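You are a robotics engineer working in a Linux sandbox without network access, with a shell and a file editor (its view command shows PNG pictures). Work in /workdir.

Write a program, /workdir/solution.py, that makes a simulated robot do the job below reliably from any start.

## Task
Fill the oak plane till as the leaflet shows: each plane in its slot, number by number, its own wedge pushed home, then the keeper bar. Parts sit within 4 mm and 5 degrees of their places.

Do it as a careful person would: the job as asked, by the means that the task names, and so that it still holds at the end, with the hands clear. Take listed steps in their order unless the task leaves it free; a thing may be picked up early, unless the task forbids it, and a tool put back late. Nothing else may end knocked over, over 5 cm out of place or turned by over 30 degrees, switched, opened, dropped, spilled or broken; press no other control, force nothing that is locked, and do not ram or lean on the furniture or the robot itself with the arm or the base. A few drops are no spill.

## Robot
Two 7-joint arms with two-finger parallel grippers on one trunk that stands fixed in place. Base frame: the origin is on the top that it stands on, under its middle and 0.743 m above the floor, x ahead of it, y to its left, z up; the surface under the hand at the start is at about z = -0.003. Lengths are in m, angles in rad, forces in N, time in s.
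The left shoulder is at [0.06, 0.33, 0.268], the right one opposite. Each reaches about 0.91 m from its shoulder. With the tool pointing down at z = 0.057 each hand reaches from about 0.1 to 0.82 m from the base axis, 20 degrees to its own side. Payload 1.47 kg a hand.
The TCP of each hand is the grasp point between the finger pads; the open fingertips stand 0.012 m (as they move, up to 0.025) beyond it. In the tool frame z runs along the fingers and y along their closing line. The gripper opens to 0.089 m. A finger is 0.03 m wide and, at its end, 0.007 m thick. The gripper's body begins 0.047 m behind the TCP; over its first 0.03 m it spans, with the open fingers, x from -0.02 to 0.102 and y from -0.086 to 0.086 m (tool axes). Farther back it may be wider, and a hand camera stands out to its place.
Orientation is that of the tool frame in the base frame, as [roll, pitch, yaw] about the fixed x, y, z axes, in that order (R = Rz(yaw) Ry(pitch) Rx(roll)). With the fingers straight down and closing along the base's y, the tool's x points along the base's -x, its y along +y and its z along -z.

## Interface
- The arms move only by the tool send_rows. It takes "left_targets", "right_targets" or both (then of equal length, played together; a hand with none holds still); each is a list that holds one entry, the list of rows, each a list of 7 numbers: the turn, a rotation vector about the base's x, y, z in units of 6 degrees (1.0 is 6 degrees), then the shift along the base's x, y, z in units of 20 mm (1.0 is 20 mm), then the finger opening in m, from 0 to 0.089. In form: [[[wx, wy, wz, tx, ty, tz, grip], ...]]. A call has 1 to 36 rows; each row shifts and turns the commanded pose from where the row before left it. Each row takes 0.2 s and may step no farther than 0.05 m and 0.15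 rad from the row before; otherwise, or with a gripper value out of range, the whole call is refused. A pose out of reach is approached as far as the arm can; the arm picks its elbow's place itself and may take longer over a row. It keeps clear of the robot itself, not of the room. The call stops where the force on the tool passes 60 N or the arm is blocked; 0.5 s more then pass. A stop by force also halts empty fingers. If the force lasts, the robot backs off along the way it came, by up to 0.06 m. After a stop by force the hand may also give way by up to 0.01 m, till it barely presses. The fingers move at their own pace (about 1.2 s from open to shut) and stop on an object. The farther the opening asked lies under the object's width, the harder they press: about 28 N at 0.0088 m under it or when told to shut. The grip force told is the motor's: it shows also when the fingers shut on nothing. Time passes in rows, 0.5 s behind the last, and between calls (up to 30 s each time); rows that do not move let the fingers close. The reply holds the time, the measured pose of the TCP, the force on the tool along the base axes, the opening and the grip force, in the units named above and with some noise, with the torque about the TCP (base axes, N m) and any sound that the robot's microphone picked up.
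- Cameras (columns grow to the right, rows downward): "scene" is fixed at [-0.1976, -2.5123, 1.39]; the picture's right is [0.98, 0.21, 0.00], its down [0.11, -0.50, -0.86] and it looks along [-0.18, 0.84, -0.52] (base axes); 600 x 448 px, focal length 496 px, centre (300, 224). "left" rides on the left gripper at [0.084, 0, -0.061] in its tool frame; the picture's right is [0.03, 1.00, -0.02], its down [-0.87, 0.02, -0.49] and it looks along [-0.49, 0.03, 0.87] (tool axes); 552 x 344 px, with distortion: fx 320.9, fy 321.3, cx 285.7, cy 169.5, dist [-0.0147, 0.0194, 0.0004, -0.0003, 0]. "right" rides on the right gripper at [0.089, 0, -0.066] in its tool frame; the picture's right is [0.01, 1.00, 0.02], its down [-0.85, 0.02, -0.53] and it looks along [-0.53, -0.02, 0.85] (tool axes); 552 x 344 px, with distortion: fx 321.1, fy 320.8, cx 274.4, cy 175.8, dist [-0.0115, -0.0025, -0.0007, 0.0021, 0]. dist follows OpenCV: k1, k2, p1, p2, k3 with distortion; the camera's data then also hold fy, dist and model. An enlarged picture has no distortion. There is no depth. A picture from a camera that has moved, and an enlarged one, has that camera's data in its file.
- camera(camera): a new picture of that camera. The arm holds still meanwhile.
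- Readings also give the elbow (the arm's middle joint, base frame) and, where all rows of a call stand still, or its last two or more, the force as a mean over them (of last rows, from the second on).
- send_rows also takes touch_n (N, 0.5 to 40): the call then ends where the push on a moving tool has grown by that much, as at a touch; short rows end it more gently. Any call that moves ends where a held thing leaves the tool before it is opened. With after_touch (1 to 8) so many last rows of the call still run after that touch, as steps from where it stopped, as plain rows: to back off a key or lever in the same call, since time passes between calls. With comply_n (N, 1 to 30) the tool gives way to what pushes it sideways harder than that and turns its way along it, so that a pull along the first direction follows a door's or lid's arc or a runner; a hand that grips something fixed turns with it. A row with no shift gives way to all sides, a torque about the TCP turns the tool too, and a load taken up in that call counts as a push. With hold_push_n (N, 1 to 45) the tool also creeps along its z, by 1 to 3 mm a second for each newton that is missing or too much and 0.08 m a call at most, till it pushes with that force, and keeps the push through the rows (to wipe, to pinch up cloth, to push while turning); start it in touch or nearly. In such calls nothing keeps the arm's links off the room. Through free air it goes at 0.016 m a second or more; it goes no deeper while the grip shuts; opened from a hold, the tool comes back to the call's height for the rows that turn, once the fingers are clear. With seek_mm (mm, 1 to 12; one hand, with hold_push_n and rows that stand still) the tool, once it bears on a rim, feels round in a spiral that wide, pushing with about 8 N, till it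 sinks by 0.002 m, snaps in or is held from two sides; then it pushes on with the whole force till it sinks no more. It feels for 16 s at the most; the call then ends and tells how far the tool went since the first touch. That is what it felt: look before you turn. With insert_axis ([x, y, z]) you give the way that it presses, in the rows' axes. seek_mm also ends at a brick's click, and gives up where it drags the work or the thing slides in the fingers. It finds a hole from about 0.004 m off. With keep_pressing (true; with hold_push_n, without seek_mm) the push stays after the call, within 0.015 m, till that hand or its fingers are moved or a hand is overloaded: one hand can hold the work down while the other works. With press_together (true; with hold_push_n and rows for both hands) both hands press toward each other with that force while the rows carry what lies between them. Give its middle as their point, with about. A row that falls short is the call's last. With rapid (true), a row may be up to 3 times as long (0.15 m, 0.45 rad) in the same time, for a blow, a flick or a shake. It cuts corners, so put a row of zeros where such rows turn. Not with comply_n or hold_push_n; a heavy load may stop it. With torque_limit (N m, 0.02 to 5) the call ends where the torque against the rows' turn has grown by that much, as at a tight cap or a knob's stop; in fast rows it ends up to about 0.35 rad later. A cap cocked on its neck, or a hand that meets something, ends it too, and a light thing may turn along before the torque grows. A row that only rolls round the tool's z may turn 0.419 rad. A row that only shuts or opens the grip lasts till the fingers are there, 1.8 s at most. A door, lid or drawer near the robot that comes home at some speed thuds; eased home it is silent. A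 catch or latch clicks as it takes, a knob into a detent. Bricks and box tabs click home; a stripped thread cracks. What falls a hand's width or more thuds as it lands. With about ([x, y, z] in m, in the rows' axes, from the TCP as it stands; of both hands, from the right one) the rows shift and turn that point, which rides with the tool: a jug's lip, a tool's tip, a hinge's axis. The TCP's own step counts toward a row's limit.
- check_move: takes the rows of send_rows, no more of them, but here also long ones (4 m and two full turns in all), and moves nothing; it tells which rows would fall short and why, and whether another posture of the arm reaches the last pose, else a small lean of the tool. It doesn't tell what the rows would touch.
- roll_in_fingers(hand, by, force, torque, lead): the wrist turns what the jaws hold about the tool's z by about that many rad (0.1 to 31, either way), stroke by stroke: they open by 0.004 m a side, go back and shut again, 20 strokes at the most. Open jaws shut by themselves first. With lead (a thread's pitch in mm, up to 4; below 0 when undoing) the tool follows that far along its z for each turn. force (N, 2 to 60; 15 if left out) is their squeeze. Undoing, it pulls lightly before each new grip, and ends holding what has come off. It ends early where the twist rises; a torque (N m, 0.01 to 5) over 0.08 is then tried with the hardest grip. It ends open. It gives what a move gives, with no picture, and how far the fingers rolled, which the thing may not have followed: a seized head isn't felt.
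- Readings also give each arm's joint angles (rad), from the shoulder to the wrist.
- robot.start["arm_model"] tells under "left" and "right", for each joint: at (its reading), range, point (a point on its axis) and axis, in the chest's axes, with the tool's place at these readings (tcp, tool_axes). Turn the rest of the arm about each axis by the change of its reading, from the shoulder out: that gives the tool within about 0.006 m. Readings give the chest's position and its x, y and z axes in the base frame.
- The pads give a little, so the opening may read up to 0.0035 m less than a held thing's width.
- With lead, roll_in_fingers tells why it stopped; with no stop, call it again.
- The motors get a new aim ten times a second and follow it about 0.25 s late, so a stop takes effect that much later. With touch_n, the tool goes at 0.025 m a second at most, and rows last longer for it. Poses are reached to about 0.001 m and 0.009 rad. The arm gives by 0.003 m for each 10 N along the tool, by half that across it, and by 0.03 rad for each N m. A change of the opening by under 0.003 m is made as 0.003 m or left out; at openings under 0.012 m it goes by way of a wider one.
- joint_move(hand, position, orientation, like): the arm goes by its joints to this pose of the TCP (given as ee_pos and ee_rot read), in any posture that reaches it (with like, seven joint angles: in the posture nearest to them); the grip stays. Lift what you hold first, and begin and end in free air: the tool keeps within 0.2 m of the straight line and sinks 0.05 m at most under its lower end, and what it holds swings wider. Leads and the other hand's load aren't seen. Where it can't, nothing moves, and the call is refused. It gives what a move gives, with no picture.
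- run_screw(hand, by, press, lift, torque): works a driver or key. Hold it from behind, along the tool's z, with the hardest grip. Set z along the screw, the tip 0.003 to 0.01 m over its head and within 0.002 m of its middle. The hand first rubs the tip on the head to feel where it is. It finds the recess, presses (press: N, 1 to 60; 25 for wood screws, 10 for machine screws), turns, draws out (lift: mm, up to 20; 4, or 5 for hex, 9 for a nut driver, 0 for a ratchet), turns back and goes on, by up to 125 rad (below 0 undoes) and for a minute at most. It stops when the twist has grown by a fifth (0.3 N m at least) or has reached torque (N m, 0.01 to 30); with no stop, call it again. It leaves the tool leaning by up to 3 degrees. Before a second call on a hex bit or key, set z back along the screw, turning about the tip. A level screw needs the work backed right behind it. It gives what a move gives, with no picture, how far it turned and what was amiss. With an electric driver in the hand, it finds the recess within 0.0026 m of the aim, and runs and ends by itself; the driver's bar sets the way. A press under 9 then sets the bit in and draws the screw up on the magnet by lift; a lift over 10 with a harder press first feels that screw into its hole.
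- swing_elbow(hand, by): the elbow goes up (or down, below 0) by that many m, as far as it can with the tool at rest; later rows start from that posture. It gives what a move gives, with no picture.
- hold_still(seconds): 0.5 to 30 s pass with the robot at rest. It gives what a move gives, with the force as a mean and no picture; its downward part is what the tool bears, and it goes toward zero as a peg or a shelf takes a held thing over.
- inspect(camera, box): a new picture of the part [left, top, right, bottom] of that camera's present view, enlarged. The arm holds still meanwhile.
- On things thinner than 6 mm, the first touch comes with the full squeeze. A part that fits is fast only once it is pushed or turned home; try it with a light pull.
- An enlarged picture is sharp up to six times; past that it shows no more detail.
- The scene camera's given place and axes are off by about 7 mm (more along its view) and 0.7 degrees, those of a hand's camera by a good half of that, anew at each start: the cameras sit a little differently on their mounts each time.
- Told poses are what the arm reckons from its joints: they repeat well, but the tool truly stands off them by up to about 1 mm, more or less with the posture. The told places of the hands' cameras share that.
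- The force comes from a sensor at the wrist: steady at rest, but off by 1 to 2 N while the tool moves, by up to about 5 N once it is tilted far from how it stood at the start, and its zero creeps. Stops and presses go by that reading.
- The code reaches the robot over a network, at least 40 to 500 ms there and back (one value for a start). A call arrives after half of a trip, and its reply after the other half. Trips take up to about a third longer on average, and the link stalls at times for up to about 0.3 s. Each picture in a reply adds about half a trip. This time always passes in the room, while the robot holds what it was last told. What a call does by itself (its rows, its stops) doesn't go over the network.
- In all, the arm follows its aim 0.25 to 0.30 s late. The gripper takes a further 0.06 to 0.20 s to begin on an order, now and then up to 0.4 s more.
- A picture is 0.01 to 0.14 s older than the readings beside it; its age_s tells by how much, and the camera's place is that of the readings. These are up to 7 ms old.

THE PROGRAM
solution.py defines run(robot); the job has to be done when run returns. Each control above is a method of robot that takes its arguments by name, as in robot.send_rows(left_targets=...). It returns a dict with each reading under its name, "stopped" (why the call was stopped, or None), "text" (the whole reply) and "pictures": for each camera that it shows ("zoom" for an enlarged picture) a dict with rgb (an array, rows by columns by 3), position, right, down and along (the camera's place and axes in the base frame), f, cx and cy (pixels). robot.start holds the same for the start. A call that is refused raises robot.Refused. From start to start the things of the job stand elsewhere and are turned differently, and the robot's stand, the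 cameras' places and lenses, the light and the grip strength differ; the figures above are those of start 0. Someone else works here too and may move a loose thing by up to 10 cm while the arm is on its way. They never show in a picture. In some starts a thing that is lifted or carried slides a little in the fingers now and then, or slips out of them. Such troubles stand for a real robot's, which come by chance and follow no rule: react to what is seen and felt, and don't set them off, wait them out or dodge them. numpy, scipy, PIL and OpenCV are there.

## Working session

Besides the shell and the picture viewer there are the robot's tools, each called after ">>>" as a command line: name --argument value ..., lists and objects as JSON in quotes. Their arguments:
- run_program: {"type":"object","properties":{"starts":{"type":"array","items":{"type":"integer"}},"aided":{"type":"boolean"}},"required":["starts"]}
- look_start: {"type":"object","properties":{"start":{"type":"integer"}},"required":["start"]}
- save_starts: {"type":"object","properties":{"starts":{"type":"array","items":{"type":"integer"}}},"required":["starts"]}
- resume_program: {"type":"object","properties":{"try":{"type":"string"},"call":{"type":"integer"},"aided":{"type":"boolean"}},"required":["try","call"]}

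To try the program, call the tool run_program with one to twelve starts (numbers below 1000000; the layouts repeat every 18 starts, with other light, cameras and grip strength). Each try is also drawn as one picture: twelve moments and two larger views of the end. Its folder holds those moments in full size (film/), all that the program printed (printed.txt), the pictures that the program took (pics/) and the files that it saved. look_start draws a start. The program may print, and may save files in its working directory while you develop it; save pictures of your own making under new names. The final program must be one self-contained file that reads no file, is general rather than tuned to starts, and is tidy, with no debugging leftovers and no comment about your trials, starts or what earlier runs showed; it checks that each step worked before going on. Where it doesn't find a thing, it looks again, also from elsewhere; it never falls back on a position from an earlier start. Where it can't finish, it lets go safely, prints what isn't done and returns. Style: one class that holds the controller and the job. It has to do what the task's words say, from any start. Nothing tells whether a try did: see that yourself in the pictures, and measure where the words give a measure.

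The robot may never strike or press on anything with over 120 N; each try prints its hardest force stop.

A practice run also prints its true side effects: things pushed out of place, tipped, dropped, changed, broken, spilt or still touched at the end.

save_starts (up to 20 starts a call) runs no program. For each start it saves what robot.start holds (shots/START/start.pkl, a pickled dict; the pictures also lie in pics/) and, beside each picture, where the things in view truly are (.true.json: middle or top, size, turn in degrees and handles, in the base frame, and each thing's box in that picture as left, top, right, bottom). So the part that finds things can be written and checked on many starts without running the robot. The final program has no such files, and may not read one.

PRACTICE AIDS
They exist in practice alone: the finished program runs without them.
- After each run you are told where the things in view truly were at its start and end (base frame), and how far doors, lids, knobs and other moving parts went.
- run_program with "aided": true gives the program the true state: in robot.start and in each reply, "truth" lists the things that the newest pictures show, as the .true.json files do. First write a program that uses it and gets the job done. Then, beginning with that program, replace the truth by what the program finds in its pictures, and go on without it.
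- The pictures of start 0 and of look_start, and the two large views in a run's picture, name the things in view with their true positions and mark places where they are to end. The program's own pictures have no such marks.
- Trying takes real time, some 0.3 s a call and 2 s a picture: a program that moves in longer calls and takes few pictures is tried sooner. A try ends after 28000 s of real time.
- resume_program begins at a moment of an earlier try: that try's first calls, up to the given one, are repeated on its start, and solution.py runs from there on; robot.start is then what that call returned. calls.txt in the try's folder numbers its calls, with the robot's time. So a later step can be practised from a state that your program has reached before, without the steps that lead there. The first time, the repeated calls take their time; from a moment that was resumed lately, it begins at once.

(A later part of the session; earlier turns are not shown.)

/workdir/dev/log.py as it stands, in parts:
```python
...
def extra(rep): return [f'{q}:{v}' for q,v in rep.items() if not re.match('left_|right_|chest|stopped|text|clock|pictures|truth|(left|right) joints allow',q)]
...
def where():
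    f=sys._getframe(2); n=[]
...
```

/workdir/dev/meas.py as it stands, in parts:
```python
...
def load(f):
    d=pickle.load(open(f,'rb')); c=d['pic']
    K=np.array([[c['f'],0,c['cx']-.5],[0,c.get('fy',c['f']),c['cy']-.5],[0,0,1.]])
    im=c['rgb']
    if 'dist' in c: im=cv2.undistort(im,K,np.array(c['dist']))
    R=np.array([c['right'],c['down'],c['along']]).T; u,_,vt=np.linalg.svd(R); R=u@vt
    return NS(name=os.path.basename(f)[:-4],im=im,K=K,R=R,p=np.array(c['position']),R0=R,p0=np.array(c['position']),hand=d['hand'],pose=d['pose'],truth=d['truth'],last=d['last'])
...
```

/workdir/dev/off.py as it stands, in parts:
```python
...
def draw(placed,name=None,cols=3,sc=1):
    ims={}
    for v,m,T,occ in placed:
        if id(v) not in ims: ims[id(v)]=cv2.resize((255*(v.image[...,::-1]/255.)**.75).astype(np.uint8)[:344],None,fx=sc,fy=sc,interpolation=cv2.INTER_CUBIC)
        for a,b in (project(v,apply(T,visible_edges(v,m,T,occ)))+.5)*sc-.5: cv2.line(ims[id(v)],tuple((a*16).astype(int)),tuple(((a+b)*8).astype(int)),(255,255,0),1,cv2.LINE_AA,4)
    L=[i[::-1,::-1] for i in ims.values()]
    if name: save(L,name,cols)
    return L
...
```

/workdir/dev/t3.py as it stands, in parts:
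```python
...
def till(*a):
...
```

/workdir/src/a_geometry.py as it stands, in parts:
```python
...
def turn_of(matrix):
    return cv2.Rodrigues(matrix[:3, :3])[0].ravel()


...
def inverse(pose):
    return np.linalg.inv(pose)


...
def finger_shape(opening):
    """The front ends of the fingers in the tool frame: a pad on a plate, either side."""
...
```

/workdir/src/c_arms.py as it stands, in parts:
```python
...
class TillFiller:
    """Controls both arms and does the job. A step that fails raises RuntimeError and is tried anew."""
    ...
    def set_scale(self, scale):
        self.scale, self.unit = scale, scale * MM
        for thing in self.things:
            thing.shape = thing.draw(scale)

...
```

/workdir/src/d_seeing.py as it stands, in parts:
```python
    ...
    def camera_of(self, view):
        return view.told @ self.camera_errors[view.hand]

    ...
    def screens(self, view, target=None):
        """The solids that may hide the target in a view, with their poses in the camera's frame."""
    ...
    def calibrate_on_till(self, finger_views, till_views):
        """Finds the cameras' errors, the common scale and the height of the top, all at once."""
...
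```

```bash
cd /workdir && cat dev/build.py dev/log.py dev/phys.py dev/off.py dev/lg.sh
```

```text
import glob,sys
s=''.join(open(f).read() for f in sorted(glob.glob('/workdir/src/*.py')))
for f in sys.argv[1:]: s+='\n\n'+open(f'/workdir/dev/{f}.py').read()
open('/workdir/solution.py','w').write(s); compile(s,'solution.py','exec'); print(len(s.splitlines()),'lines')
import pickle,time,sys,traceback
np.set_printoptions(precision=1,suppress=True,linewidth=220)
import builtins,re
LOG=open('log.txt','w',buffering=1)
def print(*a): LOG.write(re.sub(r'\[ ','[',re.sub(r' +',' ',' '.join(map(str,a)))).replace(', ',',')+'\n')
def extra(rep): return [f'{q}:{v}' for q,v in rep.items() if not re.match('left_|right_|chest|stopped|text|clock|pictures|truth|(left|right) joints allow',q)]
def stop(rep): return 'STOP '+re.sub(r'stopped in |\(\w+ hand\)|; the commanded pose.*','',rep['stopped']).replace('the force on the tool changed by as much as was asked','touch')[:200] if rep['stopped'] else ''
def where():
    f=sys._getframe(2); n=[]
    while f and len(n)<2:
        if f.f_code.co_name not in('send','glide','follow','run','<module>','call','<lambda>','<listcomp>','<genexpr>'): n.append(f.f_code.co_name)
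        f=f.f_back
    return '<'.join(n)
def six(T): return np.r_[T[:3,3]*1e3,Rotation.from_matrix(T[:3,:3]).as_euler('xyz',degrees=True)]
class Spy:
    def __init__(s,r): s.r=r; s.start=r.start; s.Refused=r.Refused; s.n=0; s.truth={}; s.note(r.start)
    def note(s,rep):
        for o in rep.get('truth',[]):
            p=s.truth.get(o['name'])
            if p and 'centre' in p and 'centre' in o and (np.abs(np.subtract(p['centre'],o['centre'])).max()>.0015 or p.get('tilt')!=o.get('tilt')): print('  TRUE' if any(t and t.name==o['name'] for t in s.f.held.values()) else '  MOVED',o['name'],o['centre'],o.get('yaw'),o.get('tilt'),o['foot_top_z'],'by',np.subtract(o['centre'],p['centre'])*1e3)
            s.truth[o['name']]=o
    def __getattr__(s,k):
        def call(**a):
            rep=getattr(s.r,k)(**a); s.n+=1
            if k=='send_rows':
                h='left' if 'left_targets' in a else 'right'
                print('#%d %.0fs'%(s.n,rep['clock']),h[0],where(),len(a[h+'_targets'][0]),{q:v for q,v in a.items() if 'targets' not in q and 'axis' not in q} or '',np.array(rep[h+'_ee_pos'])*1e3,np.degrees(rep[h+'_ee_rot']),'F',rep[h+'_contact_force'],'M',rep[h+'_wrist_torque'],'g %.1f %.0f'%(rep[h+'_gripper_width']*1e3,rep[h+'_grip_force']),stop(rep),*extra(rep))
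            elif k=='check_move':
                if any('short' in q for q in rep): print('#%d'%s.n,rep['text'][:260])
            elif k=='joint_move': print('#%d %.0fs'%(s.n,rep['clock']),a['hand'][0],'swing',where(),np.array(rep[a['hand']+'_ee_pos'])*1e3,'dq %.2f'%abs(np.subtract(rep[a['hand']+'_joint angles'],a['like'])).max(),'F',rep[a['hand']+'_contact_force'],'g %.1f'%(rep[a['hand']+'_gripper_width']*1e3),stop(rep),*extra(rep))
            elif k not in('camera','inspect'): print('#%d'%s.n,k,rep['stopped'])
            s.note(rep); return rep
        return call
class Logged(TillFiller):
    def __init__(s,robot): super().__init__(Spy(robot)); s.robot.f=s
    def shoot(s,*a,**k):
        v=super().shoot(*a,**k); v.n=s.robot.n; return v
    def state(s):
        return dict(errors=s.camera_errors,scale=s.scale,top=s.top,walls=s.walls,poses={t.name:t.pose for t in s.things},in_hand={t.name:t.in_hand for t in s.things},done={t.name:t.done for t in s.things},
                    held={h:t and t.name for h,t in s.held.items()},mounts=s.mounts,readings={k:v for k,v in s.readings.items() if k not in('pictures','text')},truth=dict(s.robot.truth))
    def keep(s,name,views,**k):
        pack=[dict({q:x for q,x in vars(v).items() if q in('focal','centre','told','hand','tool','opening','n')},jpg=cv2.imencode('.jpg',v.image.round().astype(np.uint8),[cv2.IMWRITE_JPEG_QUALITY,97,cv2.IMWRITE_JPEG_SAMPLING_FACTOR,cv2.IMWRITE_JPEG_SAMPLING_FACTOR_444])[1]) for v in views]
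        pickle.dump(dict(views=pack,state=s.state(),**k),open(name+'.pkl','wb'))
    def fit(s,thing,guess,views,spread,pivot=None,*a,**k):
        r=super().fit(thing,guess,views,spread,pivot,*a,**k)
        if 'candidates' in where(): return r
        name='f%04d_%s'%(views[-1].n,thing.name.replace(' ','_'))
        print('   fit',name,where(),'share %.2f of %.0f'%(r.share,r.amount),'at',six(r.pose),'change',six(inverse(guess)@r.pose))
        ims=[]
        for v in views:
            im=(255*(v.image[...,::-1]/255.)**.75).astype(np.uint8).copy(); T=inverse(s.camera_of(v))@r.pose
            for p,q in project(v,apply(T,visible_edges(v,thing.shape,T,s.screens(v,thing)))): cv2.line(im,tuple((p*16).astype(int)),tuple(((p+q)*8).astype(int)),(255,255,0),1,cv2.LINE_AA,4)
            ims.append(im[::-1,::-1])
        H=max(i.shape[0] for i in ims); cv2.imwrite(name+'.jpg',np.hstack([np.pad(i,((0,H-i.shape[0]),(0,0),(0,0))) for i in ims]))
        s.keep(name,views,thing=thing.name,guess=guess,spread=spread,pivot=pivot,result=r.pose,args=(a,k))
        return r
def true_pose(f,thing):
    o=f.robot.truth['oak plane till' if thing.name=='till' else thing.name]; c=np.array(o['centre']); a=o['yaw']*DEG; s=f.scale; z0=f.top
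    if thing.kind=='till': return level([*c[:2],z0],a+np.pi/2)
    if thing.kind=='leaflet': return level([*c[:2],z0],a+np.pi/2)@frame([-.0965,0,0])
    if thing.kind=='plane': return level([*c[:2],z0],a+np.pi)
    if thing.kind=='wedge': return level([*c[:2],z0+(.008*s if o['foot_top_z'][0]>z0+.004 else 0)],a+np.pi)@frame([-.0485*s,0,0])
    return level([*c[:2],z0],a)
def run(robot):
    f=Logged(robot); T=f.robot.truth
    fv=[v for h in HANDS for v in f.calibrate_on_fingers(h)]
    f.walls=[np.array([0,-1,0,-.76])]
    for y in(0.05,-.15,-.36):
        f.travel('right',[f.vantage('right',np.array([.36,y,0]),.42,-90*DEG)]); f.shoot('right')
    f.travel('left',[f.vantage('left',np.array([.34,.4,0]),.43,-90*DEG)]); f.shoot('left')
    f.set_scale((T['oak plane till']['size'][0]+T['oak plane till']['size'][1])/.5076); f.top=T['oak plane till']['foot_top_z'][0]
    def oracle():
        for t in f.things:
            if t.pose is None and (t.name in T or t.name=='till'): t.pose=true_pose(f,t)
    oracle(); tv=[]; f.walls=[-np.r_[f.till.pose[:3,i],f.till.pose[:3,i]@f.till.pose[:3,3]+d] for i,d in((0,.41),(1,.617))]
    for h in HANDS:
        f.park('right' if h=='left' else 'left')
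        for yaw,d in((-90,.42),(180,.36),(90,.40)):
            try: f.travel(h,[f.vantage(h,f.till.pose[:3,3],d,(yaw+e)*DEG) for e in(0,30,-30,60,-60)]); tv.append(f.shoot(h,apply(f.till.pose,f.till.shape.points)))
            except RuntimeError as e: print(e)
    s0,z0=f.scale,f.top; f.keep('cal',fv+tv)
    print('cal',f.calibrate_on_till(fv,tv),f.scale/s0,f.top-z0,[six(E) for E in f.camera_errors.values()],six(f.till.pose)-six(true_pose(f,f.till)),[v.image.shape for v in tv])
    oracle(); last=None
    for part in f.parts:
        h='left' if part.kind=='plane' else 'right'
        print('=====',part.name)
        try:
            if h!=last: f.park('right' if h=='left' else 'left'); last=h
            for k in range(2):
                part.pose=true_pose(f,part); t=time.process_time()
                try: place=f.pick(h,part); break
                except RuntimeError as e: print('FAILED',e)
            else: continue
            print('cpu',time.process_time()-t,'in hand',six(inverse(part.in_hand)))
            f.insert(h,part,place)
        except RuntimeError as e:
            print('FAILED',e)
            f.shoot(h); f.held[h]=part.in_hand=None; f.set_fingers(h,WIDE_OPEN); f.glide(h,moved(f.tool(h),.1*UP)); f.shoot(h)
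import sys,glob,os,pickle,time,json
os.environ['OMP_NUM_THREADS']='1';os.environ['OPENBLAS_NUM_THREADS']='1'
exec(''.join(open(f).read() for f in sorted(glob.glob('/workdir/src/*.py'))))
cv2.setNumThreads(1)
np.set_printoptions(precision=2,suppress=True,linewidth=200)
def loadview(f):
    d=pickle.load(open(f,'rb')); c=d['pic']
    focal=np.array([c['f'],c.get('fy',c['f'])],np.float32);centre=np.array([c['cx'],c['cy']],np.float32)-.5
    K=np.array([[focal[0],0,centre[0]],[0,focal[1],centre[1]],[0,0,1.]]); im=c['rgb'].astype(np.float32)
    if 'dist' in c:
        m=cv2.initUndistortRectifyMap(K,np.array(c['dist']),None,K,im.shape[1::-1],cv2.CV_32FC1); im=cv2.remap(im,*m,cv2.INTER_CUBIC,borderMode=cv2.BORDER_REPLICATE).clip(0,255)
    told=frame(c['position'],Rotation.from_matrix(np.array([c['right'],c['down'],c['along']]).T).as_matrix())
    return Record(name=os.path.basename(f)[:-4],image=cv2.GaussianBlur(im,(0,0),.7),focal=focal,centre=centre,told=told,hand=d['hand'],tool=frame(*d['pose']),truth=d['truth'],opening=d['last'][d['hand']+'_gripper_width'],last=d['last'])
def draw(placed,name=None,cols=3,sc=1):
    ims={}
    for v,m,T,occ in placed:
        if id(v) not in ims: ims[id(v)]=cv2.resize((255*(v.image[...,::-1]/255.)**.75).astype(np.uint8)[:344],None,fx=sc,fy=sc,interpolation=cv2.INTER_CUBIC)
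        for a,b in (project(v,apply(T,visible_edges(v,m,T,occ)))+.5)*sc-.5: cv2.line(ims[id(v)],tuple((a*16).astype(int)),tuple(((a+b)*8).astype(int)),(255,255,0),1,cv2.LINE_AA,4)
    L=[i[::-1,::-1] for i in ims.values()]
    if name: save(L,name,cols)
    return L
def save(L,name,cols=3):
    L=L+[L[0]*0]*(-len(L)%cols)
    cv2.imwrite(name,np.vstack([np.hstack(L[i:i+cols]) for i in range(0,len(L),cols)]))
def truth(T):
    s=(T['oak plane till']['size'][0]+T['oak plane till']['size'][1]+T['keeper bar']['size'][0]+T['red plane']['size'][0])/.9832
    z0=np.mean([T[n]['centre'][2]-.034*s for n in T if n.endswith('plane') and n.split()[0] in COLOURS]+[T['oak plane till']['centre'][2]-.056*s,T['oak plane till']['foot_top_z'][0],T['oak plane till']['foot_top_z'][1]-.112*s,T['keeper bar']['centre'][2]-.007*s]*3)
    P={}
    for n,o in T.items():
        if 'yaw' not in o: continue
        c=np.array(o['centre']);a=o['yaw']*DEG
        if n=='oak plane till': P['till']=level([*c[:2],z0],a+np.pi/2)
        elif n=='leaflet': P[n]=level([*c[:2],z0],a+np.pi/2)@frame([-.0965,0,0])
        elif n.endswith('plane'): P[n]=level([*c[:2],z0],a+np.pi)
        elif n.endswith('wedge'): P[n]=level([*c[:2],c[2]-.0112*s],a+np.pi)@frame([-.0485*s,0,0])
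        else: P[n]=level([*c[:2],z0],a)
    return s,z0,P
def offline(st):
    f=TillFiller(Record(start=pickle.load(open(f'/workdir/shots/{st}/start.pkl','rb'))))
    V={os.path.basename(p)[:-4]:loadview(p) for p in glob.glob(f'/workdir/data/{st}/*.pkl')}
    for v in V.values(): v.tool=v.told@inverse(f.mounts[v.hand])
    return f,V
def pmap(fn,items):
    import multiprocessing as mp
    with mp.get_context('fork').Pool(2) as p: return p.map(fn,items,1)
def calibrated(st):
    f,V=offline(st); c=pickle.load(open('/workdir/dev/cal18.pkl','rb'))[st]; s,z0,P=truth(V['r4'].truth)
    f.camera_errors=c['errors']; f.set_scale(s); f.top=z0
    return f,V,P
class Fake:
    Refused=ValueError
    def __init__(s,f): s.f=f; s.start=f.robot.start; s.rep=dict(s.start); s.nrows=0
    def check_move(s,**k): return {}
    def send_rows(s,**k):
        h='left' if 'left_targets' in k else 'right'; T=s.f.tool(h); q=s.f.joints(h); r=dict(s.rep)
        for row in k[h+'_targets'][0]:
            assert norm(row[:3])*6*DEG<=.15 and norm(row[3:6])<=2.5,row
            T=frame(T[:3,3]+np.array(row[3:6])*.02,turn(np.array(row[:3])*6*DEG)@T[:3,:3]); q=s.f.track(h,q,[T])[0][0]; s.nrows+=1
        r.update({h+'_ee_pos':T[:3,3],h+'_ee_rot':Rotation.from_matrix(T[:3,:3]).as_euler('xyz'),h+'_joint angles':q,h+'_gripper_width':row[6] or s.width,'stopped':None}); s.rep=r
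        return r
def world(st):
    f,V,P=calibrated(st); f.walls=pickle.load(open('/workdir/dev/walls.pkl','rb'))[st]; f.robot=Fake(f)
    for t in f.things: t.pose=P.get(t.name)
    return f
#!/bin/bash
# lg.sh run from-pattern to-pattern
sed -n "/$2/,/$3/p" /workdir/runs/$1/log.txt | sed 's/ M \[[^]]*\]//; s/{.touch_n.: \([0-9.]*\)}/T\1/; s/{.hold_push_n.: \([0-9]*\)}/P\1/' | cut -c1-${4:-210}
```

View /workdir/start0/pics/000_scene.png

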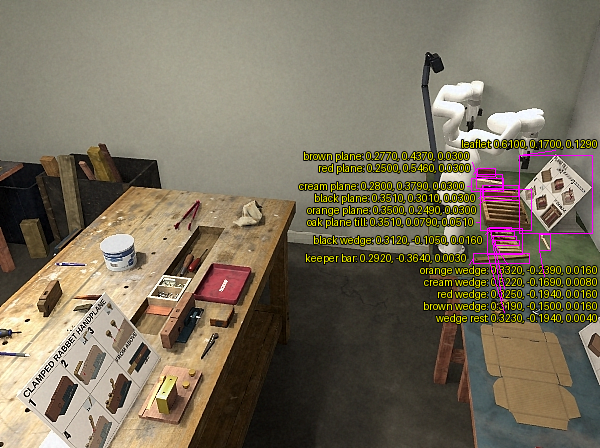

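```bash
cd /workdir && ls -la data data/0/ | head -70; ls runs/011_start2 | head -80; cat dev/t9.py; head -60 runs/011_start2/log.txt | cut -c1-260
```

```text
data:
total 8
drwxr-xr-x 2 agent agent 4096 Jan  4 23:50 .
drwxr-xr-x 9 agent agent 4096 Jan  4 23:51 ..
lrwxrwxrwx 1 agent agent   18 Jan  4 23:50 0 -> ../runs/006_start0
lrwxrwxrwx 1 agent agent   18 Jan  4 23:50 1 -> ../runs/006_start1
lrwxrwxrwx 1 agent agent   19 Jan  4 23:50 10 -> ../runs/007_start10
lrwxrwxrwx 1 agent agent   19 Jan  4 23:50 11 -> ../runs/007_start11
lrwxrwxrwx 1 agent agent   19 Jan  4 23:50 12 -> ../runs/007_start12
lrwxrwxrwx 1 agent agent   19 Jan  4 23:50 13 -> ../runs/007_start13
lrwxrwxrwx 1 agent agent   19 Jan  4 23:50 14 -> ../runs/007_start14
lrwxrwxrwx 1 agent agent   19 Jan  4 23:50 15 -> ../runs/007_start15
lrwxrwxrwx 1 agent agent   19 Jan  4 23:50 16 -> ../runs/007_start16
lrwxrwxrwx 1 agent agent   19 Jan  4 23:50 17 -> ../runs/007_start17
lrwxrwxrwx 1 agent agent   18 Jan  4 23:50 2 -> ../runs/006_start2
lrwxrwxrwx 1 agent agent   18 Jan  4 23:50 3 -> ../runs/006_start3
lrwxrwxrwx 1 agent agent   18 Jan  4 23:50 4 -> ../runs/006_start4
lrwxrwxrwx 1 agent agent   18 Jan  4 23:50 5 -> ../runs/006_start5
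lrwxrwxrwx 1 agent agent   18 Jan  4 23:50 6 -> ../runs/007_start6
lrwxrwxrwx 1 agent agent   18 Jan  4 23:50 7 -> ../runs/007_start7
lrwxrwxrwx 1 agent agent   18 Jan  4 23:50 8 -> ../runs/007_start8
lrwxrwxrwx 1 agent agent   18 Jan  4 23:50 9 -> ../runs/007_start9

data/0/:
total 21436
drwxr-xr-x  4 agent agent    4096 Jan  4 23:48 .
drwxr-xr-x 30 agent agent    4096 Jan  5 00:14 ..
-rw-r--r--  1 agent agent     631 Jan  1  1970 calls.txt
drwxr-xr-x  2 agent agent    4096 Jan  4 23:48 film
-rw-r--r--  1 agent agent 1220191 Jan  1  1970 film.png
-rw-r--r--  1 agent agent  575852 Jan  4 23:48 l0.pkl
-rw-r--r--  1 agent agent  289656 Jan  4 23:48 l0.png
-rw-r--r--  1 agent agent  575852 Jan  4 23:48 l1.pkl
-rw-r--r--  1 agent agent  312056 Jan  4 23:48 l1.png
-rw-r--r--  1 agent agent  575852 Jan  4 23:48 l2.pkl
-rw-r--r--  1 agent agent  318113 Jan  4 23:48 l2.png
-rw-r--r--  1 agent agent  575640 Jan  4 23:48 l3.pkl
-rw-r--r--  1 agent agent  267321 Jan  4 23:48 l3.png
-rw-r--r--  1 agent agent  581667 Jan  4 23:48 lf0.pkl
-rw-r--r--  1 agent agent  267497 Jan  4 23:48 lf0.png
-rw-r--r--  1 agent agent  581667 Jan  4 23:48 lf1.pkl
-rw-r--r--  1 agent agent  294695 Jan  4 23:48 lf1.png
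-rw-r--r--  1 agent agent  576807 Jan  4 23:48 ls.pkl
-rw-r--r--  1 agent agent  291366 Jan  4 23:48 ls.png
drwxr-xr-x  2 agent agent    4096 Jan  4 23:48 pics
-rw-r--r--  1 agent agent       0 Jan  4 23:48 printed.txt
-rw-r--r--  1 agent agent  575302 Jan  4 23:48 r0.pkl
-rw-r--r--  1 agent agent  297951 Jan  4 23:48 r0.png
-rw-r--r--  1 agent agent  575302 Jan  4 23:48 r1.pkl
-rw-r--r--  1 agent agent  281988 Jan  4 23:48 r1.png
-rw-r--r--  1 agent agent  580162 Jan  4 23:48 r1_0.pkl
-rw-r--r--  1 agent agent  267120 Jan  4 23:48 r1_0.png
-rw-r--r--  1 agent agent  580162 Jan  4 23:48 r1_1.pkl
-rw-r--r--  1 agent agent  301562 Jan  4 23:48 r1_1.png
-rw-r--r--  1 agent agent  580162 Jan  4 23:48 r1_2.pkl
-rw-r--r--  1 agent agent  269105 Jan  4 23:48 r1_2.png
-rw-r--r--  1 agent agent  580162 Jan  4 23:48 r1_3.pkl
-rw-r--r--  1 agent agent  259436 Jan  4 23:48 r1_3.png
-rw-r--r--  1 agent agent  575090 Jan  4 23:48 r2.pkl
-rw-r--r--  1 agent agent  264487 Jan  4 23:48 r2.png
-rw-r--r--  1 agent agent  579950 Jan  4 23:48 r2_0.pkl
-rw-r--r--  1 agent agent  264376 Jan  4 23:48 r2_0.png
-rw-r--r--  1 agent agent  579950 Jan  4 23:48 r2_1.pkl
-rw-r--r--  1 agent agent  254661 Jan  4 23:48 r2_1.png
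-rw-r--r--  1 agent agent  579950 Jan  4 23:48 r2_2.pkl
-rw-r--r--  1 agent agent  265666 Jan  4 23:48 r2_2.png
-rw-r--r--  1 agent agent  579950 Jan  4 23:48 r2_3.pkl
-rw-r--r--  1 agent agent  247048 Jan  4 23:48 r2_3.png
-rw-r--r--  1 agent agent  575610 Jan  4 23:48 r3.pkl
-rw-r--r--  1 agent agent  254854 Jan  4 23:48 r3.png
cal.pkl
calls.txt
f0033_black_plane.jpg
f0033_black_plane.pkl
f0041_black_plane.jpg
f0041_black_plane.pkl
f0042_till.jpg
f0042_till.pkl
f0049_black_plane.jpg
f0049_black_plane.pkl
f0053_cream_plane.jpg
f0053_cream_plane.pkl
f0061_cream_plane.jpg
f0061_cream_plane.pkl
f0062_till.jpg
f0062_till.pkl
f0069_cream_plane.jpg
f0069_cream_plane.pkl
f0073_brown_plane.jpg
f0073_brown_plane.pkl
f0079_brown_plane.jpg
f0079_brown_plane.pkl
f0088_black_wedge.jpg
f0088_black_wedge.pkl
f0096_black_wedge.jpg
f0096_black_wedge.pkl
f0097_black_plane.jpg
f0097_black_plane.pkl
f0101_black_wedge.jpg
f0101_black_wedge.pkl
f0108_black_wedge.jpg
f0108_black_wedge.pkl
f0112_black_wedge.jpg
f0112_black_wedge.pkl
f0116_orange_wedge.jpg
f0116_orange_wedge.pkl
f0129_red_wedge.jpg
f0129_red_wedge.pkl
f0142_keeper_bar.jpg
f0142_keeper_bar.pkl
f0150_keeper_bar.jpg
f0150_keeper_bar.pkl
f0151_till.jpg
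f0151_till.pkl
f0158_keeper_bar.jpg
f0158_keeper_bar.pkl
film
film.png
log.txt
pics
printed.txt
solution.py
from off import *
def one(st):
    f,V=offline(st); s,z0,P=truth(V['r4'].truth); t=time.time()
    fv=[]
    for h in HANDS:
        it=iter([V[h[0]+'f0'],V[h[0]+'f1']]); f.shoot=lambda *a:next(it); fv+=f.calibrate_on_fingers(h)
    f.set_scale(s*1.01); f.top=-.003; f.till.pose=moved(P['till'],[.001,-.001,f.top-z0])
    sup=f.calibrate_on_till(fv,[V[n] for n in('r0','r1','r4','l1','l2')])
    print(st,'ds%% %.2f dz %.2f'%((f.scale/s-1)*100,(f.top-z0)*1e3),'till',(f.till.pose-P['till'])[:2,3]*1e3,'sup %.2f'%sup,*[np.r_[E[:3,3],turn_of(E)].round(4)*1e3 for E in f.camera_errors.values()],'%.1fs'%(time.time()-t))
    return dict(errors=f.camera_errors,scale=f.scale,top=f.top,till=f.till.pose)
pickle.dump(pmap(one,range(18)),open('dev/cal18.pkl','wb'))
#5 4s r swing travel<_run_code [360.5 3.1 319.8] dq 0.01 F [-0.2,0.1,0.0] g 88.7 
#7 6s r swing travel<_run_code [360.2 -196.3 319.9] dq 0.02 F [0.1,0.1,-0.2] g 88.7 
#9 8s r swing travel<_run_code [360.1 -406.7 319.9] dq 0.03 F [0.0,0.5,-0.1] g 88.7 
#11 10s l swing travel<_run_code [335.2 345.6 338.9] dq 0.01 F [0.1,0.0,-0.1] g 88.7 
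#13 12s r swing travel<park [280. -427.7 360. ] dq 0.05 F [0.3,0.5,-0.2] g 88.7 
#14 15s l swing travel<_run_code [317.2 19.4 327.9] dq 0.10 F [0.1,-0.1,-0.1] g 88.7 
#16 18s l swing travel<_run_code [266.8 77.2 299.8] dq 0.05 F [0.2,-0.3,0.6] g 88.7 
#17 20s l move<travel 3 [267. 77. 267.5] [179.9 -21.6 0.2] F [0.3,-0.2,0.6] M [0.04,0.07,0.02] g 88.7 0 
#19 24s l swing travel<_run_code [325.9 125.9 308.5] dq 0.01 F [0.1,-0.2,-0.1] g 88.7 
#21 27s l swing travel<park [280.1 571.9 360.2] dq 0.02 F [0.0,-0.3,-0.1] g 88.7 
#22 30s r swing travel<_run_code [321.3 26.1 319.7] dq 0.01 F [-0.1,0.0,-0.3] g 88.7 
#24 34s r swing travel<_run_code [274.8 71.7 299.8] dq 0.06 F [-0.2,0.2,-0.4] g 88.7 
#25 35s r move<travel 4 [274.4 71.7 259.1] [-179.9 -27.2 -0.1] F [-0.2,0.1,0.0] M [-0.06,0.0,0.01] g 88.7 0 
#27 38s r swing travel<_run_code [320.3 117.8 299.3] dq 0.02 F [-0.2,-0.1,0.0] g 88.7 
cal 0.4297988791262419 0.9963431084727415 0.0021752806261531787 [array([8.8,2.3,12.9,-0.4,-0.9,0.8]),array([2.3,-0.1,4.8,-0.3,0.2,-0.3])] [-1.5 1.6 0. 0. 0. -0.7] [(347,552,3),(347,552,3),(347,552,3),(347,552,3),(347,552,3),(347,552,3)]
===== black plane
#29 45s r swing travel<park [279.7 -426.5 360. ] dq 0.05 F [-0.1,0.2,-0.3] g 88.7 
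(0,0,44,0,6)
#30 47s l set_fingers<pick 1 [280.2 571.8 360.1] [179.9 0.1 90.2] F [0.1,-0.3,0.1] M [0.06,0.03,0.0] g 30.1 0 
#31 49s l swing pick<_run_code [209.3 567.6 300.3] dq 0.04 F [0.1,-0.1,0.1] g 30.1 
#32 51s l move<pick 7 [208.5 567.3 114.3] [180. 0. 27.2] F [0.0,-0.1,0.6] M [0.04,0.02,0.0] g 30.1 0 
 fit f0033_black_plane measure<pick share 0.73 of 33 at [211.1 561.6 1.2 0. 0. -154. ] change [1.1 6.6 0.1 0. 0. -1. ]
#34 53s l move<pick 2 [210.9 561.2 99.5] [180. 0. 26.] F [-0.3,0.0,0.3] M [0.01,-0.03,-0.01] g 30.1 0 
#35 55s l pick<_run_code 3 {'touch_n': 6} [211.2 561.6 67.1] [180. 0. 26.1] F [-0.4,0.4,1.0] M [0.06,0.0,0.01] g 30.4 0 
 MOVED black plane [0.21,0.568,0.031] 27.0 1 [-0.001,0.062] by [1. 0. 0.]
#36 56s l set_fingers<pick 1 [211.3 561.8 67.4] [180. -0.1 26.1] F [0.2,0.9,1.1] M [0.07,-0.01,0.01] g 18.4 28 
 MOVED black plane [0.213,0.562,0.031] 26.0 0 [-0.001,0.062] by [3. -6. 0.]
#37 58s l pick<_run_code 4 [211. 561.6 113.8] [180. 0. 26.1] F [-0.2,-0.4,-2.5] M [0.07,-0.01,0.0] g 18.4 28 
 TRUE black plane [0.212,0.562,0.077] 26.0 0 [0.045,0.109] by [-1. 0. 46.]
cpu 0.2582966899999999 in hand [-0.3 -0. 66.2 180. -0.1 -179.9]
#38 60s l move<travel 5 [211.6 561.9 211.7] [180. 0. 26.1] F [-0.1,-0.2,-2.6] M [0.04,-0.01,-0.01] g 18.4 28 
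 TRUE black plane [0.213,0.562,0.175] 26.0 0 [0.143,0.207] by [1. 0. 98.]
#39 63s l swing travel<insert [313. 173.1 212.3] dq 0.01 F [0.0,-0.3,-2.3] g 18.4 
 TRUE black plane [0.311,0.173,0.176] -175.0 0 [0.144,0.207] by [98. -389. 1.]
#40 65s l move<travel 6 [312.4 173.7 126.3] [180. -0.2 -174.6] F [-0.3,-0.2,-2.5] M [0.07,-0.03,0.01] g 18.4 28 
 TRUE black plane [0.311,0.173,0.089] -175.0 0 [0.057,0.121] by [0. 0. -87.]
 fit f0041_black_plane measure_in_hand<insert share 0.37 of 20 at [312.3 173.5 60. -0.1 0.1 5.3] change [-0.8 -0.1 0.6 -0. 0.1 0. ]
 fit f0042_till measure<insert share 0.69 of 110 at [320.4 76.9 1.2 0. 0. 5.1] change [1.2 3.2 0. 0. 0. -0.2]
#43 66s l move<insert 1 [315.4 176.7 119.4] [-179.8 -0.1 -174.7] F [-0.2,-2.1,-2.0] M [-0.03,-0.01,-0.09] g 18.4 28 
 TRUE black plane [0.314,0.176,0.082] -175.0 1 [0.05,0.114] by [3. 3. -8.]
#44 68s l insert<_run_code 2 {'touch_n': 6} [315.1 176.4 107.5] [179.8 -0.1 -174.9] F [-0.2,-0.7,-1.9] M [0.06,-0.03,-0.02] g 18.4 28 STOP row 2 : touch
 TRUE black plane [0.314,0.176,0.071] -175.0 0 [0.039,0.102] by [0. 0. -11.]
#45 69s l insert<_run_code 3 {'touch_n': 8} [315. 176.5 107.5] [179.9 0. -174.9] F [0.3,-1.3,-2.4] M [0.0,-0.03,-0.05] g 18.4 28 STOP row 2 : touch
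#46 70s l set_fingers<insert 1 [315.3 176.3 107.7] [179.9 0. -174.9] F [0.5,-0.8,0.2] M [0.06,0.03,0.0] g 25.9 0 
 TRUE black plane [0.314,0.174,0.07] -175.0 4 [0.038,0.102] by [0. -2. -1.]
#47 72s l insert<_run_code 6 [314.6 177.3 177.4] [179.9 0. -174.9] F [-0.2,-0.3,0.0] M [0.07,-0.01,-0.01] g 25.9 0 
 MOVED black plane [0.315,0.146,0.048] -175.0 90 [0.039,0.058] by [1. -28. -22.]
#48 74s l set_fingers<insert 1 [314.7 177.2 177.3] [179.9 0. -174.9] F [0.0,-0.4,0.2] M [0.08,0.02,-0.01] g 88.7 0 
 fit f0049_black_plane measure<insert share 0.38 of 32 at [311.6 181. 41.9 0.1 -0. 5.3] change [-2.6 4.8 -0.1 0. 0. 0.3]
===== orange plane
FAILED no way to hold the orange plane
FAILED no way to hold the orange plane
===== cream plane
(0,0,44,0,6)
#50 79s l set_fingers<pick 1 [314.7 177.2 177.2] [179.9 0. -174.9] F [0.0,-0.3,0.3] M [0.07,0.02,-0.01] g 39.6 0 
#51 85s l swing pick<_run_code [324. 457.6 177.3] dq 0.03 F [0.3,-0.3,0.1] g 39.6 
#52 87s l move<pick 4 [324. 457.5 113.6] [-179.8 0.2 -178.2] F [-0.1,-0.3,0.0] M [0.07,-0.01,-0.01] g 39.6 0 
 fit f0053_cream_plane measure<pick share 0.72 of 33 at [321.4 464. 1.3 0. 0. 0.8] change [-2.4 6.1 0.2 0. 0. -1.2]
#54 88s l move<pick 2 [321.8 464.2 98.5] [-179.9 -0.2 -178.9] F [0.1,-0.3,0.3] M [0.08,0.03,0.01] g 39.6 0 
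#55 90s l pick<_run_code 3 {'touch_n': 6} [321. 463.8 67.5] [-179.9 -0.2 -178.9] F [0.3,-0.3,0.6] M [0.07,0.07,0.01] g 39.6 0 
```

```bash
cd /workdir && cat >> dev/off.py <<'EOF'
def unpack_views(d):
    out=[]
    for p in d['views']:
        p=dict(p); im=cv2.imdecode(p.pop('jpg'),1).astype(np.float32); out.append(Record(image=im,**p))
    return out
def restore(path):
    d=pickle.load(open(path,'rb')); S=d['state']
    f=TillFiller(Record(start=pickle.load(open('/workdir/shots/0/start.pkl','rb'))))
    f.camera_errors=dict(S['errors']); f.set_scale(S['scale']); f.top=S['top']; f.walls=S['walls']; f.mounts=S['mounts']; f.readings=S['readings']
    by={t.name:t for t in f.things}
    for n,t in by.items(): t.pose=S['poses'].get(n); t.in_hand=S['in_hand'].get(n); t.done=S['done'].get(n)
    f.held={h:n and by[n] for h,n in S['held'].items()}
    return f,unpack_views(d),d,by
EOF
cat > dev/t13.py <<'EOF'
from off import *
f,V,d,by=restore('/workdir/runs/011_start2/cal.pkl')
print({h:np.r_[E[:3,3],turn_of(E)]*1e3 for h,E in f.camera_errors.items()}, f.mounts)
fi=finger_shape(V[0].opening)
pl=[(v,fi,inverse(f.mounts[v.hand]@f.camera_errors[v.hand]),[]) for v in V[:4]]
f.calibrate_on_till(V[:4],V[4:])
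pl+=[(v,f.till.shape,inverse(f.camera_of(v))@f.till.pose,f.screens(v,f.till)) for v in V[4:9]]
draw(pl,'/tmp/a.png',3)
EOF
cd dev && python3 t13.py
```

```text
{'left': array([ 7.19,  2.83, 14.03,  0.  ,  0.  ,  0.  ]), 'right': array([2.91, 0.49, 4.54, 0.  , 0.  , 0.  ])} {'left': array([[-0.12, -0.89, -0.44,  0.08],
       [ 0.99, -0.11, -0.06,  0.  ],
       [ 0.01, -0.45,  0.89, -0.07],
       [ 0.  ,  0.  ,  0.  ,  1.  ]]), 'right': array([[-0.09, -0.84, -0.53,  0.09],
       [ 0.99, -0.1 , -0.01, -0.  ],
       [-0.04, -0.53,  0.85, -0.07],
       [ 0.  ,  0.  ,  0.  ,  1.  ]])}
```

View /tmp/a.png

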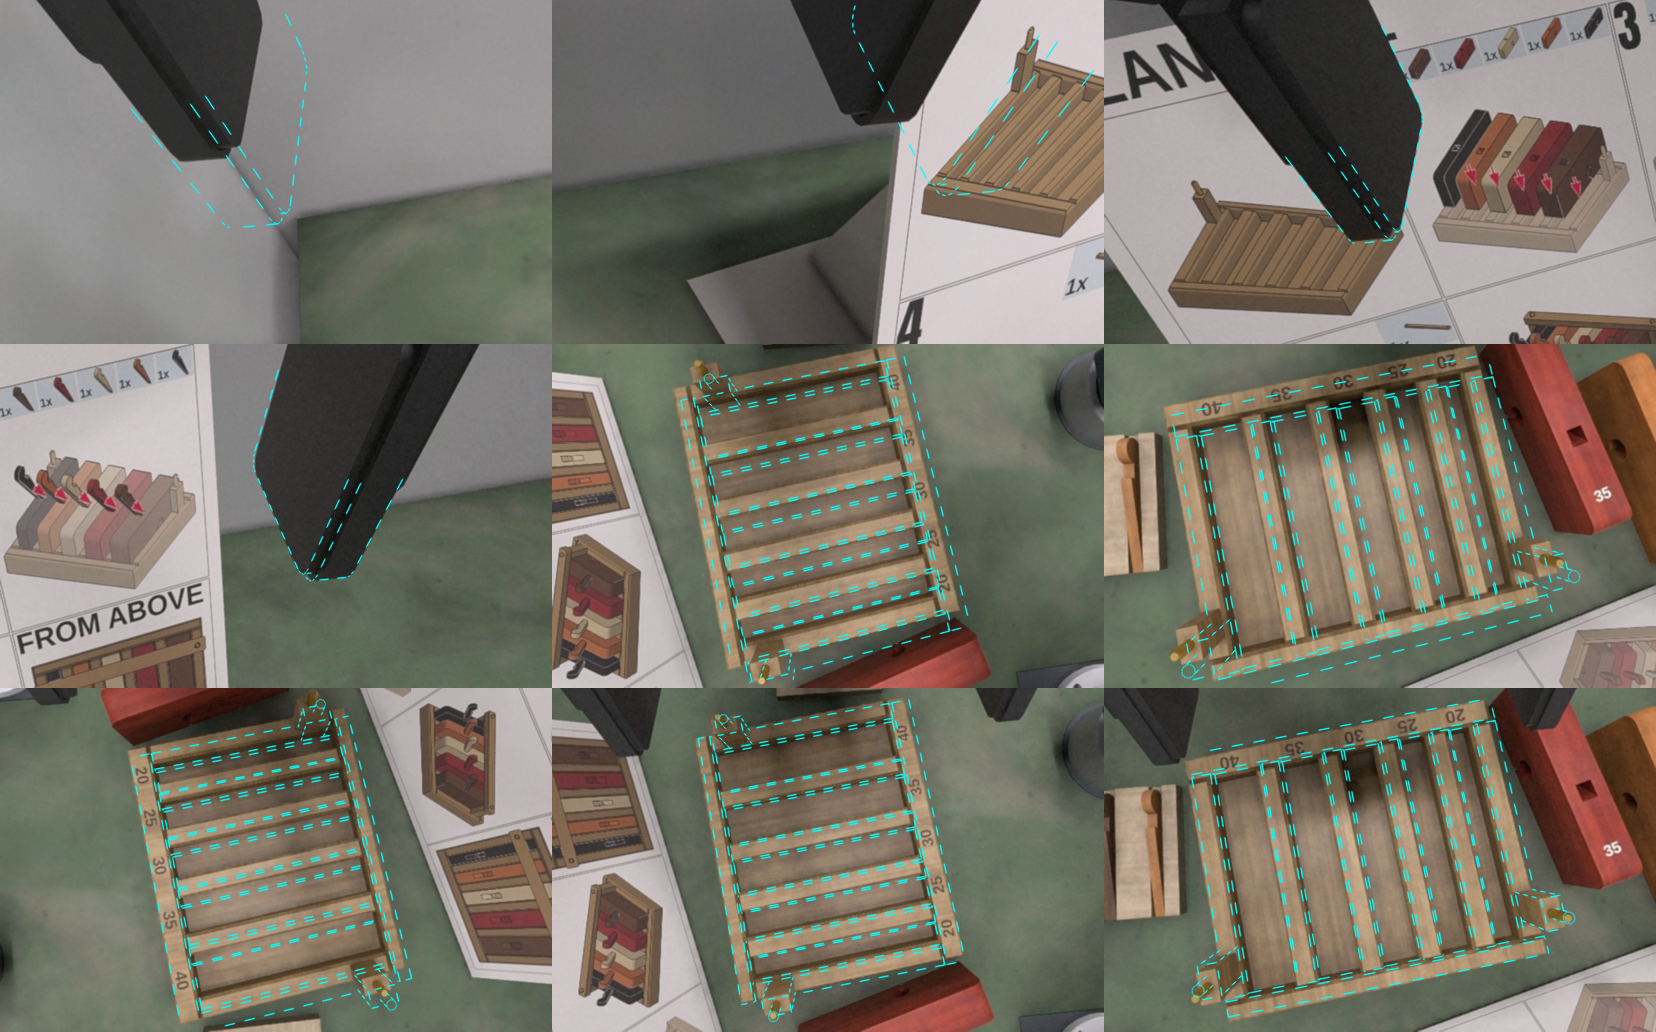

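```bash
cd /workdir && grep -n -B5 -A1 "MOVED red plane" runs/011_start2/log.txt | sed 's/ M \[[^]]*\]//' | cut -c1-200 | head -30; echo; dev/lg.sh 011_start10 "= orange wedge" "= red wedge" 190 | grep -v "set_fingers<pick\|move<travel" | tail -48; grep -c MOVED runs/011_start*/log.txt
```

```text
146- fit f0108_black_wedge measure_in_hand<insert share 0.51 of 29 at [298.6 195. 100.9 2. 57.3 7.8] change [-1.9 -0.3 -0.4 -0. 1.2 -0.1]
147-#109 190s r set_fingers<insert 1 [330.4 192.6 115.7] [-179.5 4.5 5.4] F [-0.4,0.3,-0.3] g 15.1 0 
148- TRUE black wedge [0.334,0.186,0.069] 165.0 51 [0.018,0.119] by [0. -3. 0.]
149-#110 192s r insert<_run_code 6 [338.8 183.2 164.9] [179.8 3.2 4.9] F [-0.2,0.0,-0.4] g 15.1 0 
150- MOVED black wedge [0.333,0.184,0.069] 169.0 52 [0.018,0.119] by [-1. -2. 0.]
151: MOVED red plane [0.198,0.247,0.031] 16.0 0 [-0.001,0.062] by [-78. 4. 0.]
152-#111 194s r set_fingers<insert 1 [339.2 183.4 165. ] [179.7 3.6 4.9] F [-0.2,0.2,-0.2] g 88.7 0 

 MOVED cream plane [0.372,0.023,0.049] -176.0 0 [0.018,0.081] by [5. 3. 0.]
 MOVED red plane [0.375,-0.027,0.049] -176.0 0 [0.018,0.081] by [3. 3. 0.]
 MOVED brown plane [0.379,-0.081,0.049] -176.0 0 [0.018,0.081] by [2. 3. 0.]
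 MOVED oak plane till [0.37,0.01,0.05] -86.0 0 [-0.001,0.102] by [5. 3. 0.]
 fit f0184_orange_wedge measure_in_hand<insert share 0.00 of 0 at [340.1 68.3 88.4 0.2 56.1 6.4] change [0. 0. 0. -0. 0. -0.]
#185 316s r set_fingers<insert 1 [369.9 71.5 110.1] [179.7 36.1 5.6] F [1.1,-0.4,-0.5] g 17.3 0 
#186 318s r insert<_run_code 6 [376.2 68.6 159.7] [179.5 35.5 5.5] F [0.7,-0.5,-1.6] g 17.3 0 
#187 320s r set_fingers<insert 1 [376.3 68.7 159.5] [179.5 35.5 5.5] F [0.7,-0.5,-1.4] g 88.8 0 
 fit f0188_orange_wedge measure<insert share 0.74 of 16 at [340. 68.2 88.4 0.1 56.2 6. ] change [0.1 0. 0.1 0.3 0. -0.2]
===== cream wedge
(4,50,9,180,6)
#190 327s r swing pick<_run_code [505.8 -258.7 159.6] dq 0.01 F [1.1,-1.6,-0.6] g 22.3 
#191 329s r move<pick 5 [505.6 -258.4 67.3] [180. -50.1 99.9] F [0.9,-1.2,-0.7] g 22.3 0 
 fit f0192_cream_wedge measure<pick share 0.92 of 42 at [504.5 -252.9 -2.7 0. 0. 99.4] change [-0.4 0.4 0.1 0. 0. -0.6]
#193 331s r move<pick 2 [505.8 -258.9 51.4] [-179.8 -50.1 99.3] F [1.0,-1.3,-0.7] g 22.3 0 
#194 332s r pick<_run_code 2 T6 [505.6 -258.5 32.6] [-179.8 -50.1 99.3] F [1.1,-1.4,-0.5] g 22.3 0 
#196 335s r pick<_run_code 3 [505.5 -259.2 67.6] [-179.9 -50. 99.3] F [1.0,-1.3,-0.7] g 10.0 27 
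 TRUE cream wedge [0.497,-0.209,0.044] -81.0 0 [0.033,0.055] by [0. -1. 35.]
cpu 0.18291122000000026 in hand [-5.8 -0.2 35.5 -179.8 -50. -0.1]
 TRUE cream wedge [0.497,-0.209,0.225] -81.0 0 [0.215,0.236] by [0. 0. 181.]
#198 342s r swing travel<insert [305.6 12.1 249.9] dq 0.10 F [0.4,-0.3,-0.7] g 10.0 
 TRUE cream wedge [0.315,0.013,0.195] -174.0 55 [0.144,0.246] by [-182. 222. -30.]
 TRUE cream wedge [0.315,0.012,0.151] -173.0 55 [0.1,0.202] by [0. -1. -44.]
 fit f0200_cream_wedge measure_in_hand<insert share 0.78 of 22 at [279.4 8.7 180.2 0.2 54.3 6.5] change [0.4 -0.1 -0.5 -0. -0.6 -0.2]
 fit f0201_cream_plane measure<insert share 0.32 of 24 at [364.7 15.4 17.7 -0. 0. 6.5] change [0.1 -3. 0. -0. -0. 0.2]
#202 345s r move<insert 1 [306.5 8.3 199.7] [-180. 5.7 6.3] F [0.6,-0.4,-0.8] g 10.0 28 
 TRUE cream wedge [0.315,0.009,0.145] -174.0 56 [0.093,0.196] by [0. -3. -6.]
#203 346s r move<insert 1 [311.3 9.3 194.3] [-180. 5.8 6.3] F [0.6,-0.2,-0.9] g 10.0 28 
 TRUE cream wedge [0.32,0.01,0.139] -174.0 56 [0.088,0.191] by [5. 1. -6.]
#204 350s r insert<_run_code 14 T5 [316.5 9.7 187.5] [-179.8 5.7 6.4] F [-0.8,0.5,1.5] g 10.0 28 
 TRUE cream wedge [0.325,0.01,0.132] -173.0 56 [0.081,0.184] by [5. 0. -7.]
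 fit f0205_cream_wedge measure_in_hand<insert share 0.79 of 23 at [290.9 7. 161.9 0.1 53.4 6.5] change [0.3 0.2 0.2 0. -1.8 0.1]
#206 352s r insert<_run_code 2 T6 [317. 8.9 187.2] [179.9 5.7 6.3] F [0.6,-0.6,-0.4] g 10.0 28 STOP row 1 : touch
#207 353s r insert<_run_code 6 T8 [316.8 9.3 187.1] [-180. 5.7 6.3] F [0.6,-0.2,-0.4] g 10.0 28 STOP row 1 : touch
 TRUE cream wedge [0.326,0.01,0.132] -175.0 55 [0.081,0.184] by [0. 1. 0.]
#208 355s r insert<_run_code 8 P8 [317.7 9.5 187.1] [-179.9 5.8 6.4] F [-2.6,-1.4,6.8] g 10.0 28 
 TRUE cream wedge [0.327,0.01,0.132] -175.0 56 [0.081,0.184] by [1. 0. 0.]
#209 358s r insert<_run_code 8 P20 [319.5 11.4 187.4] [-179.9 5.9 6.7] F [-8.3,-3.4,17.5] g 10.3 28 
#210 360s r insert<_run_code 8 P35 [345.6 12.1 144.6] [-179.9 5.4 6.4] F [-0.2,-0.6,0.9] g 10.0 28 
 TRUE cream wedge [0.363,0.014,0.111] -174.0 21 [0.081,0.141] by [35. 3. -21.]
#211 362s r insert<_run_code 8 P45 [373.1 17.6 114.7] [-179.6 5.5 6.6] F [-5.6,-2.2,16.9] g 10.0 28 
 TRUE cream wedge [0.393,0.02,0.091] -173.0 0 [0.081,0.102] by [30. 6. -20.]
 fit f0212_cream_wedge measure_in_hand<insert share 0.24 of 1 at [347.6 15.2 89.3 0.3 53.2 6.9] change [0. -0. 0. -0. 0. -0.]
#213 365s r set_fingers<insert 1 [373.8 16.9 114.6] [-179.6 5.5 6.6] F [0.6,-0.3,-0.8] g 18.7 0 
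#214 367s r insert<_run_code 6 [373.9 14.6 174.8] [-179.6 5.5 6.6] F [0.5,-0.2,-0.8] g 18.7 0 
#215 369s r set_fingers<insert 1 [373.9 14.5 174.7] [-179.6 5.5 6.6] F [0.6,-0.3,-0.9] g 88.8 0 
 fit f0216_cream_wedge measure<insert share 0.65 of 19 at [341.7 13.4 89.1 0.3 53.2 7.2] change [-3.5 -0.9 -4.6 -0.3 0. 0.2]
===== red wedge
runs/011_start1/log.txt:16
runs/011_start10/log.txt:19
runs/011_start14/log.txt:12
runs/011_start2/log.txt:9
```

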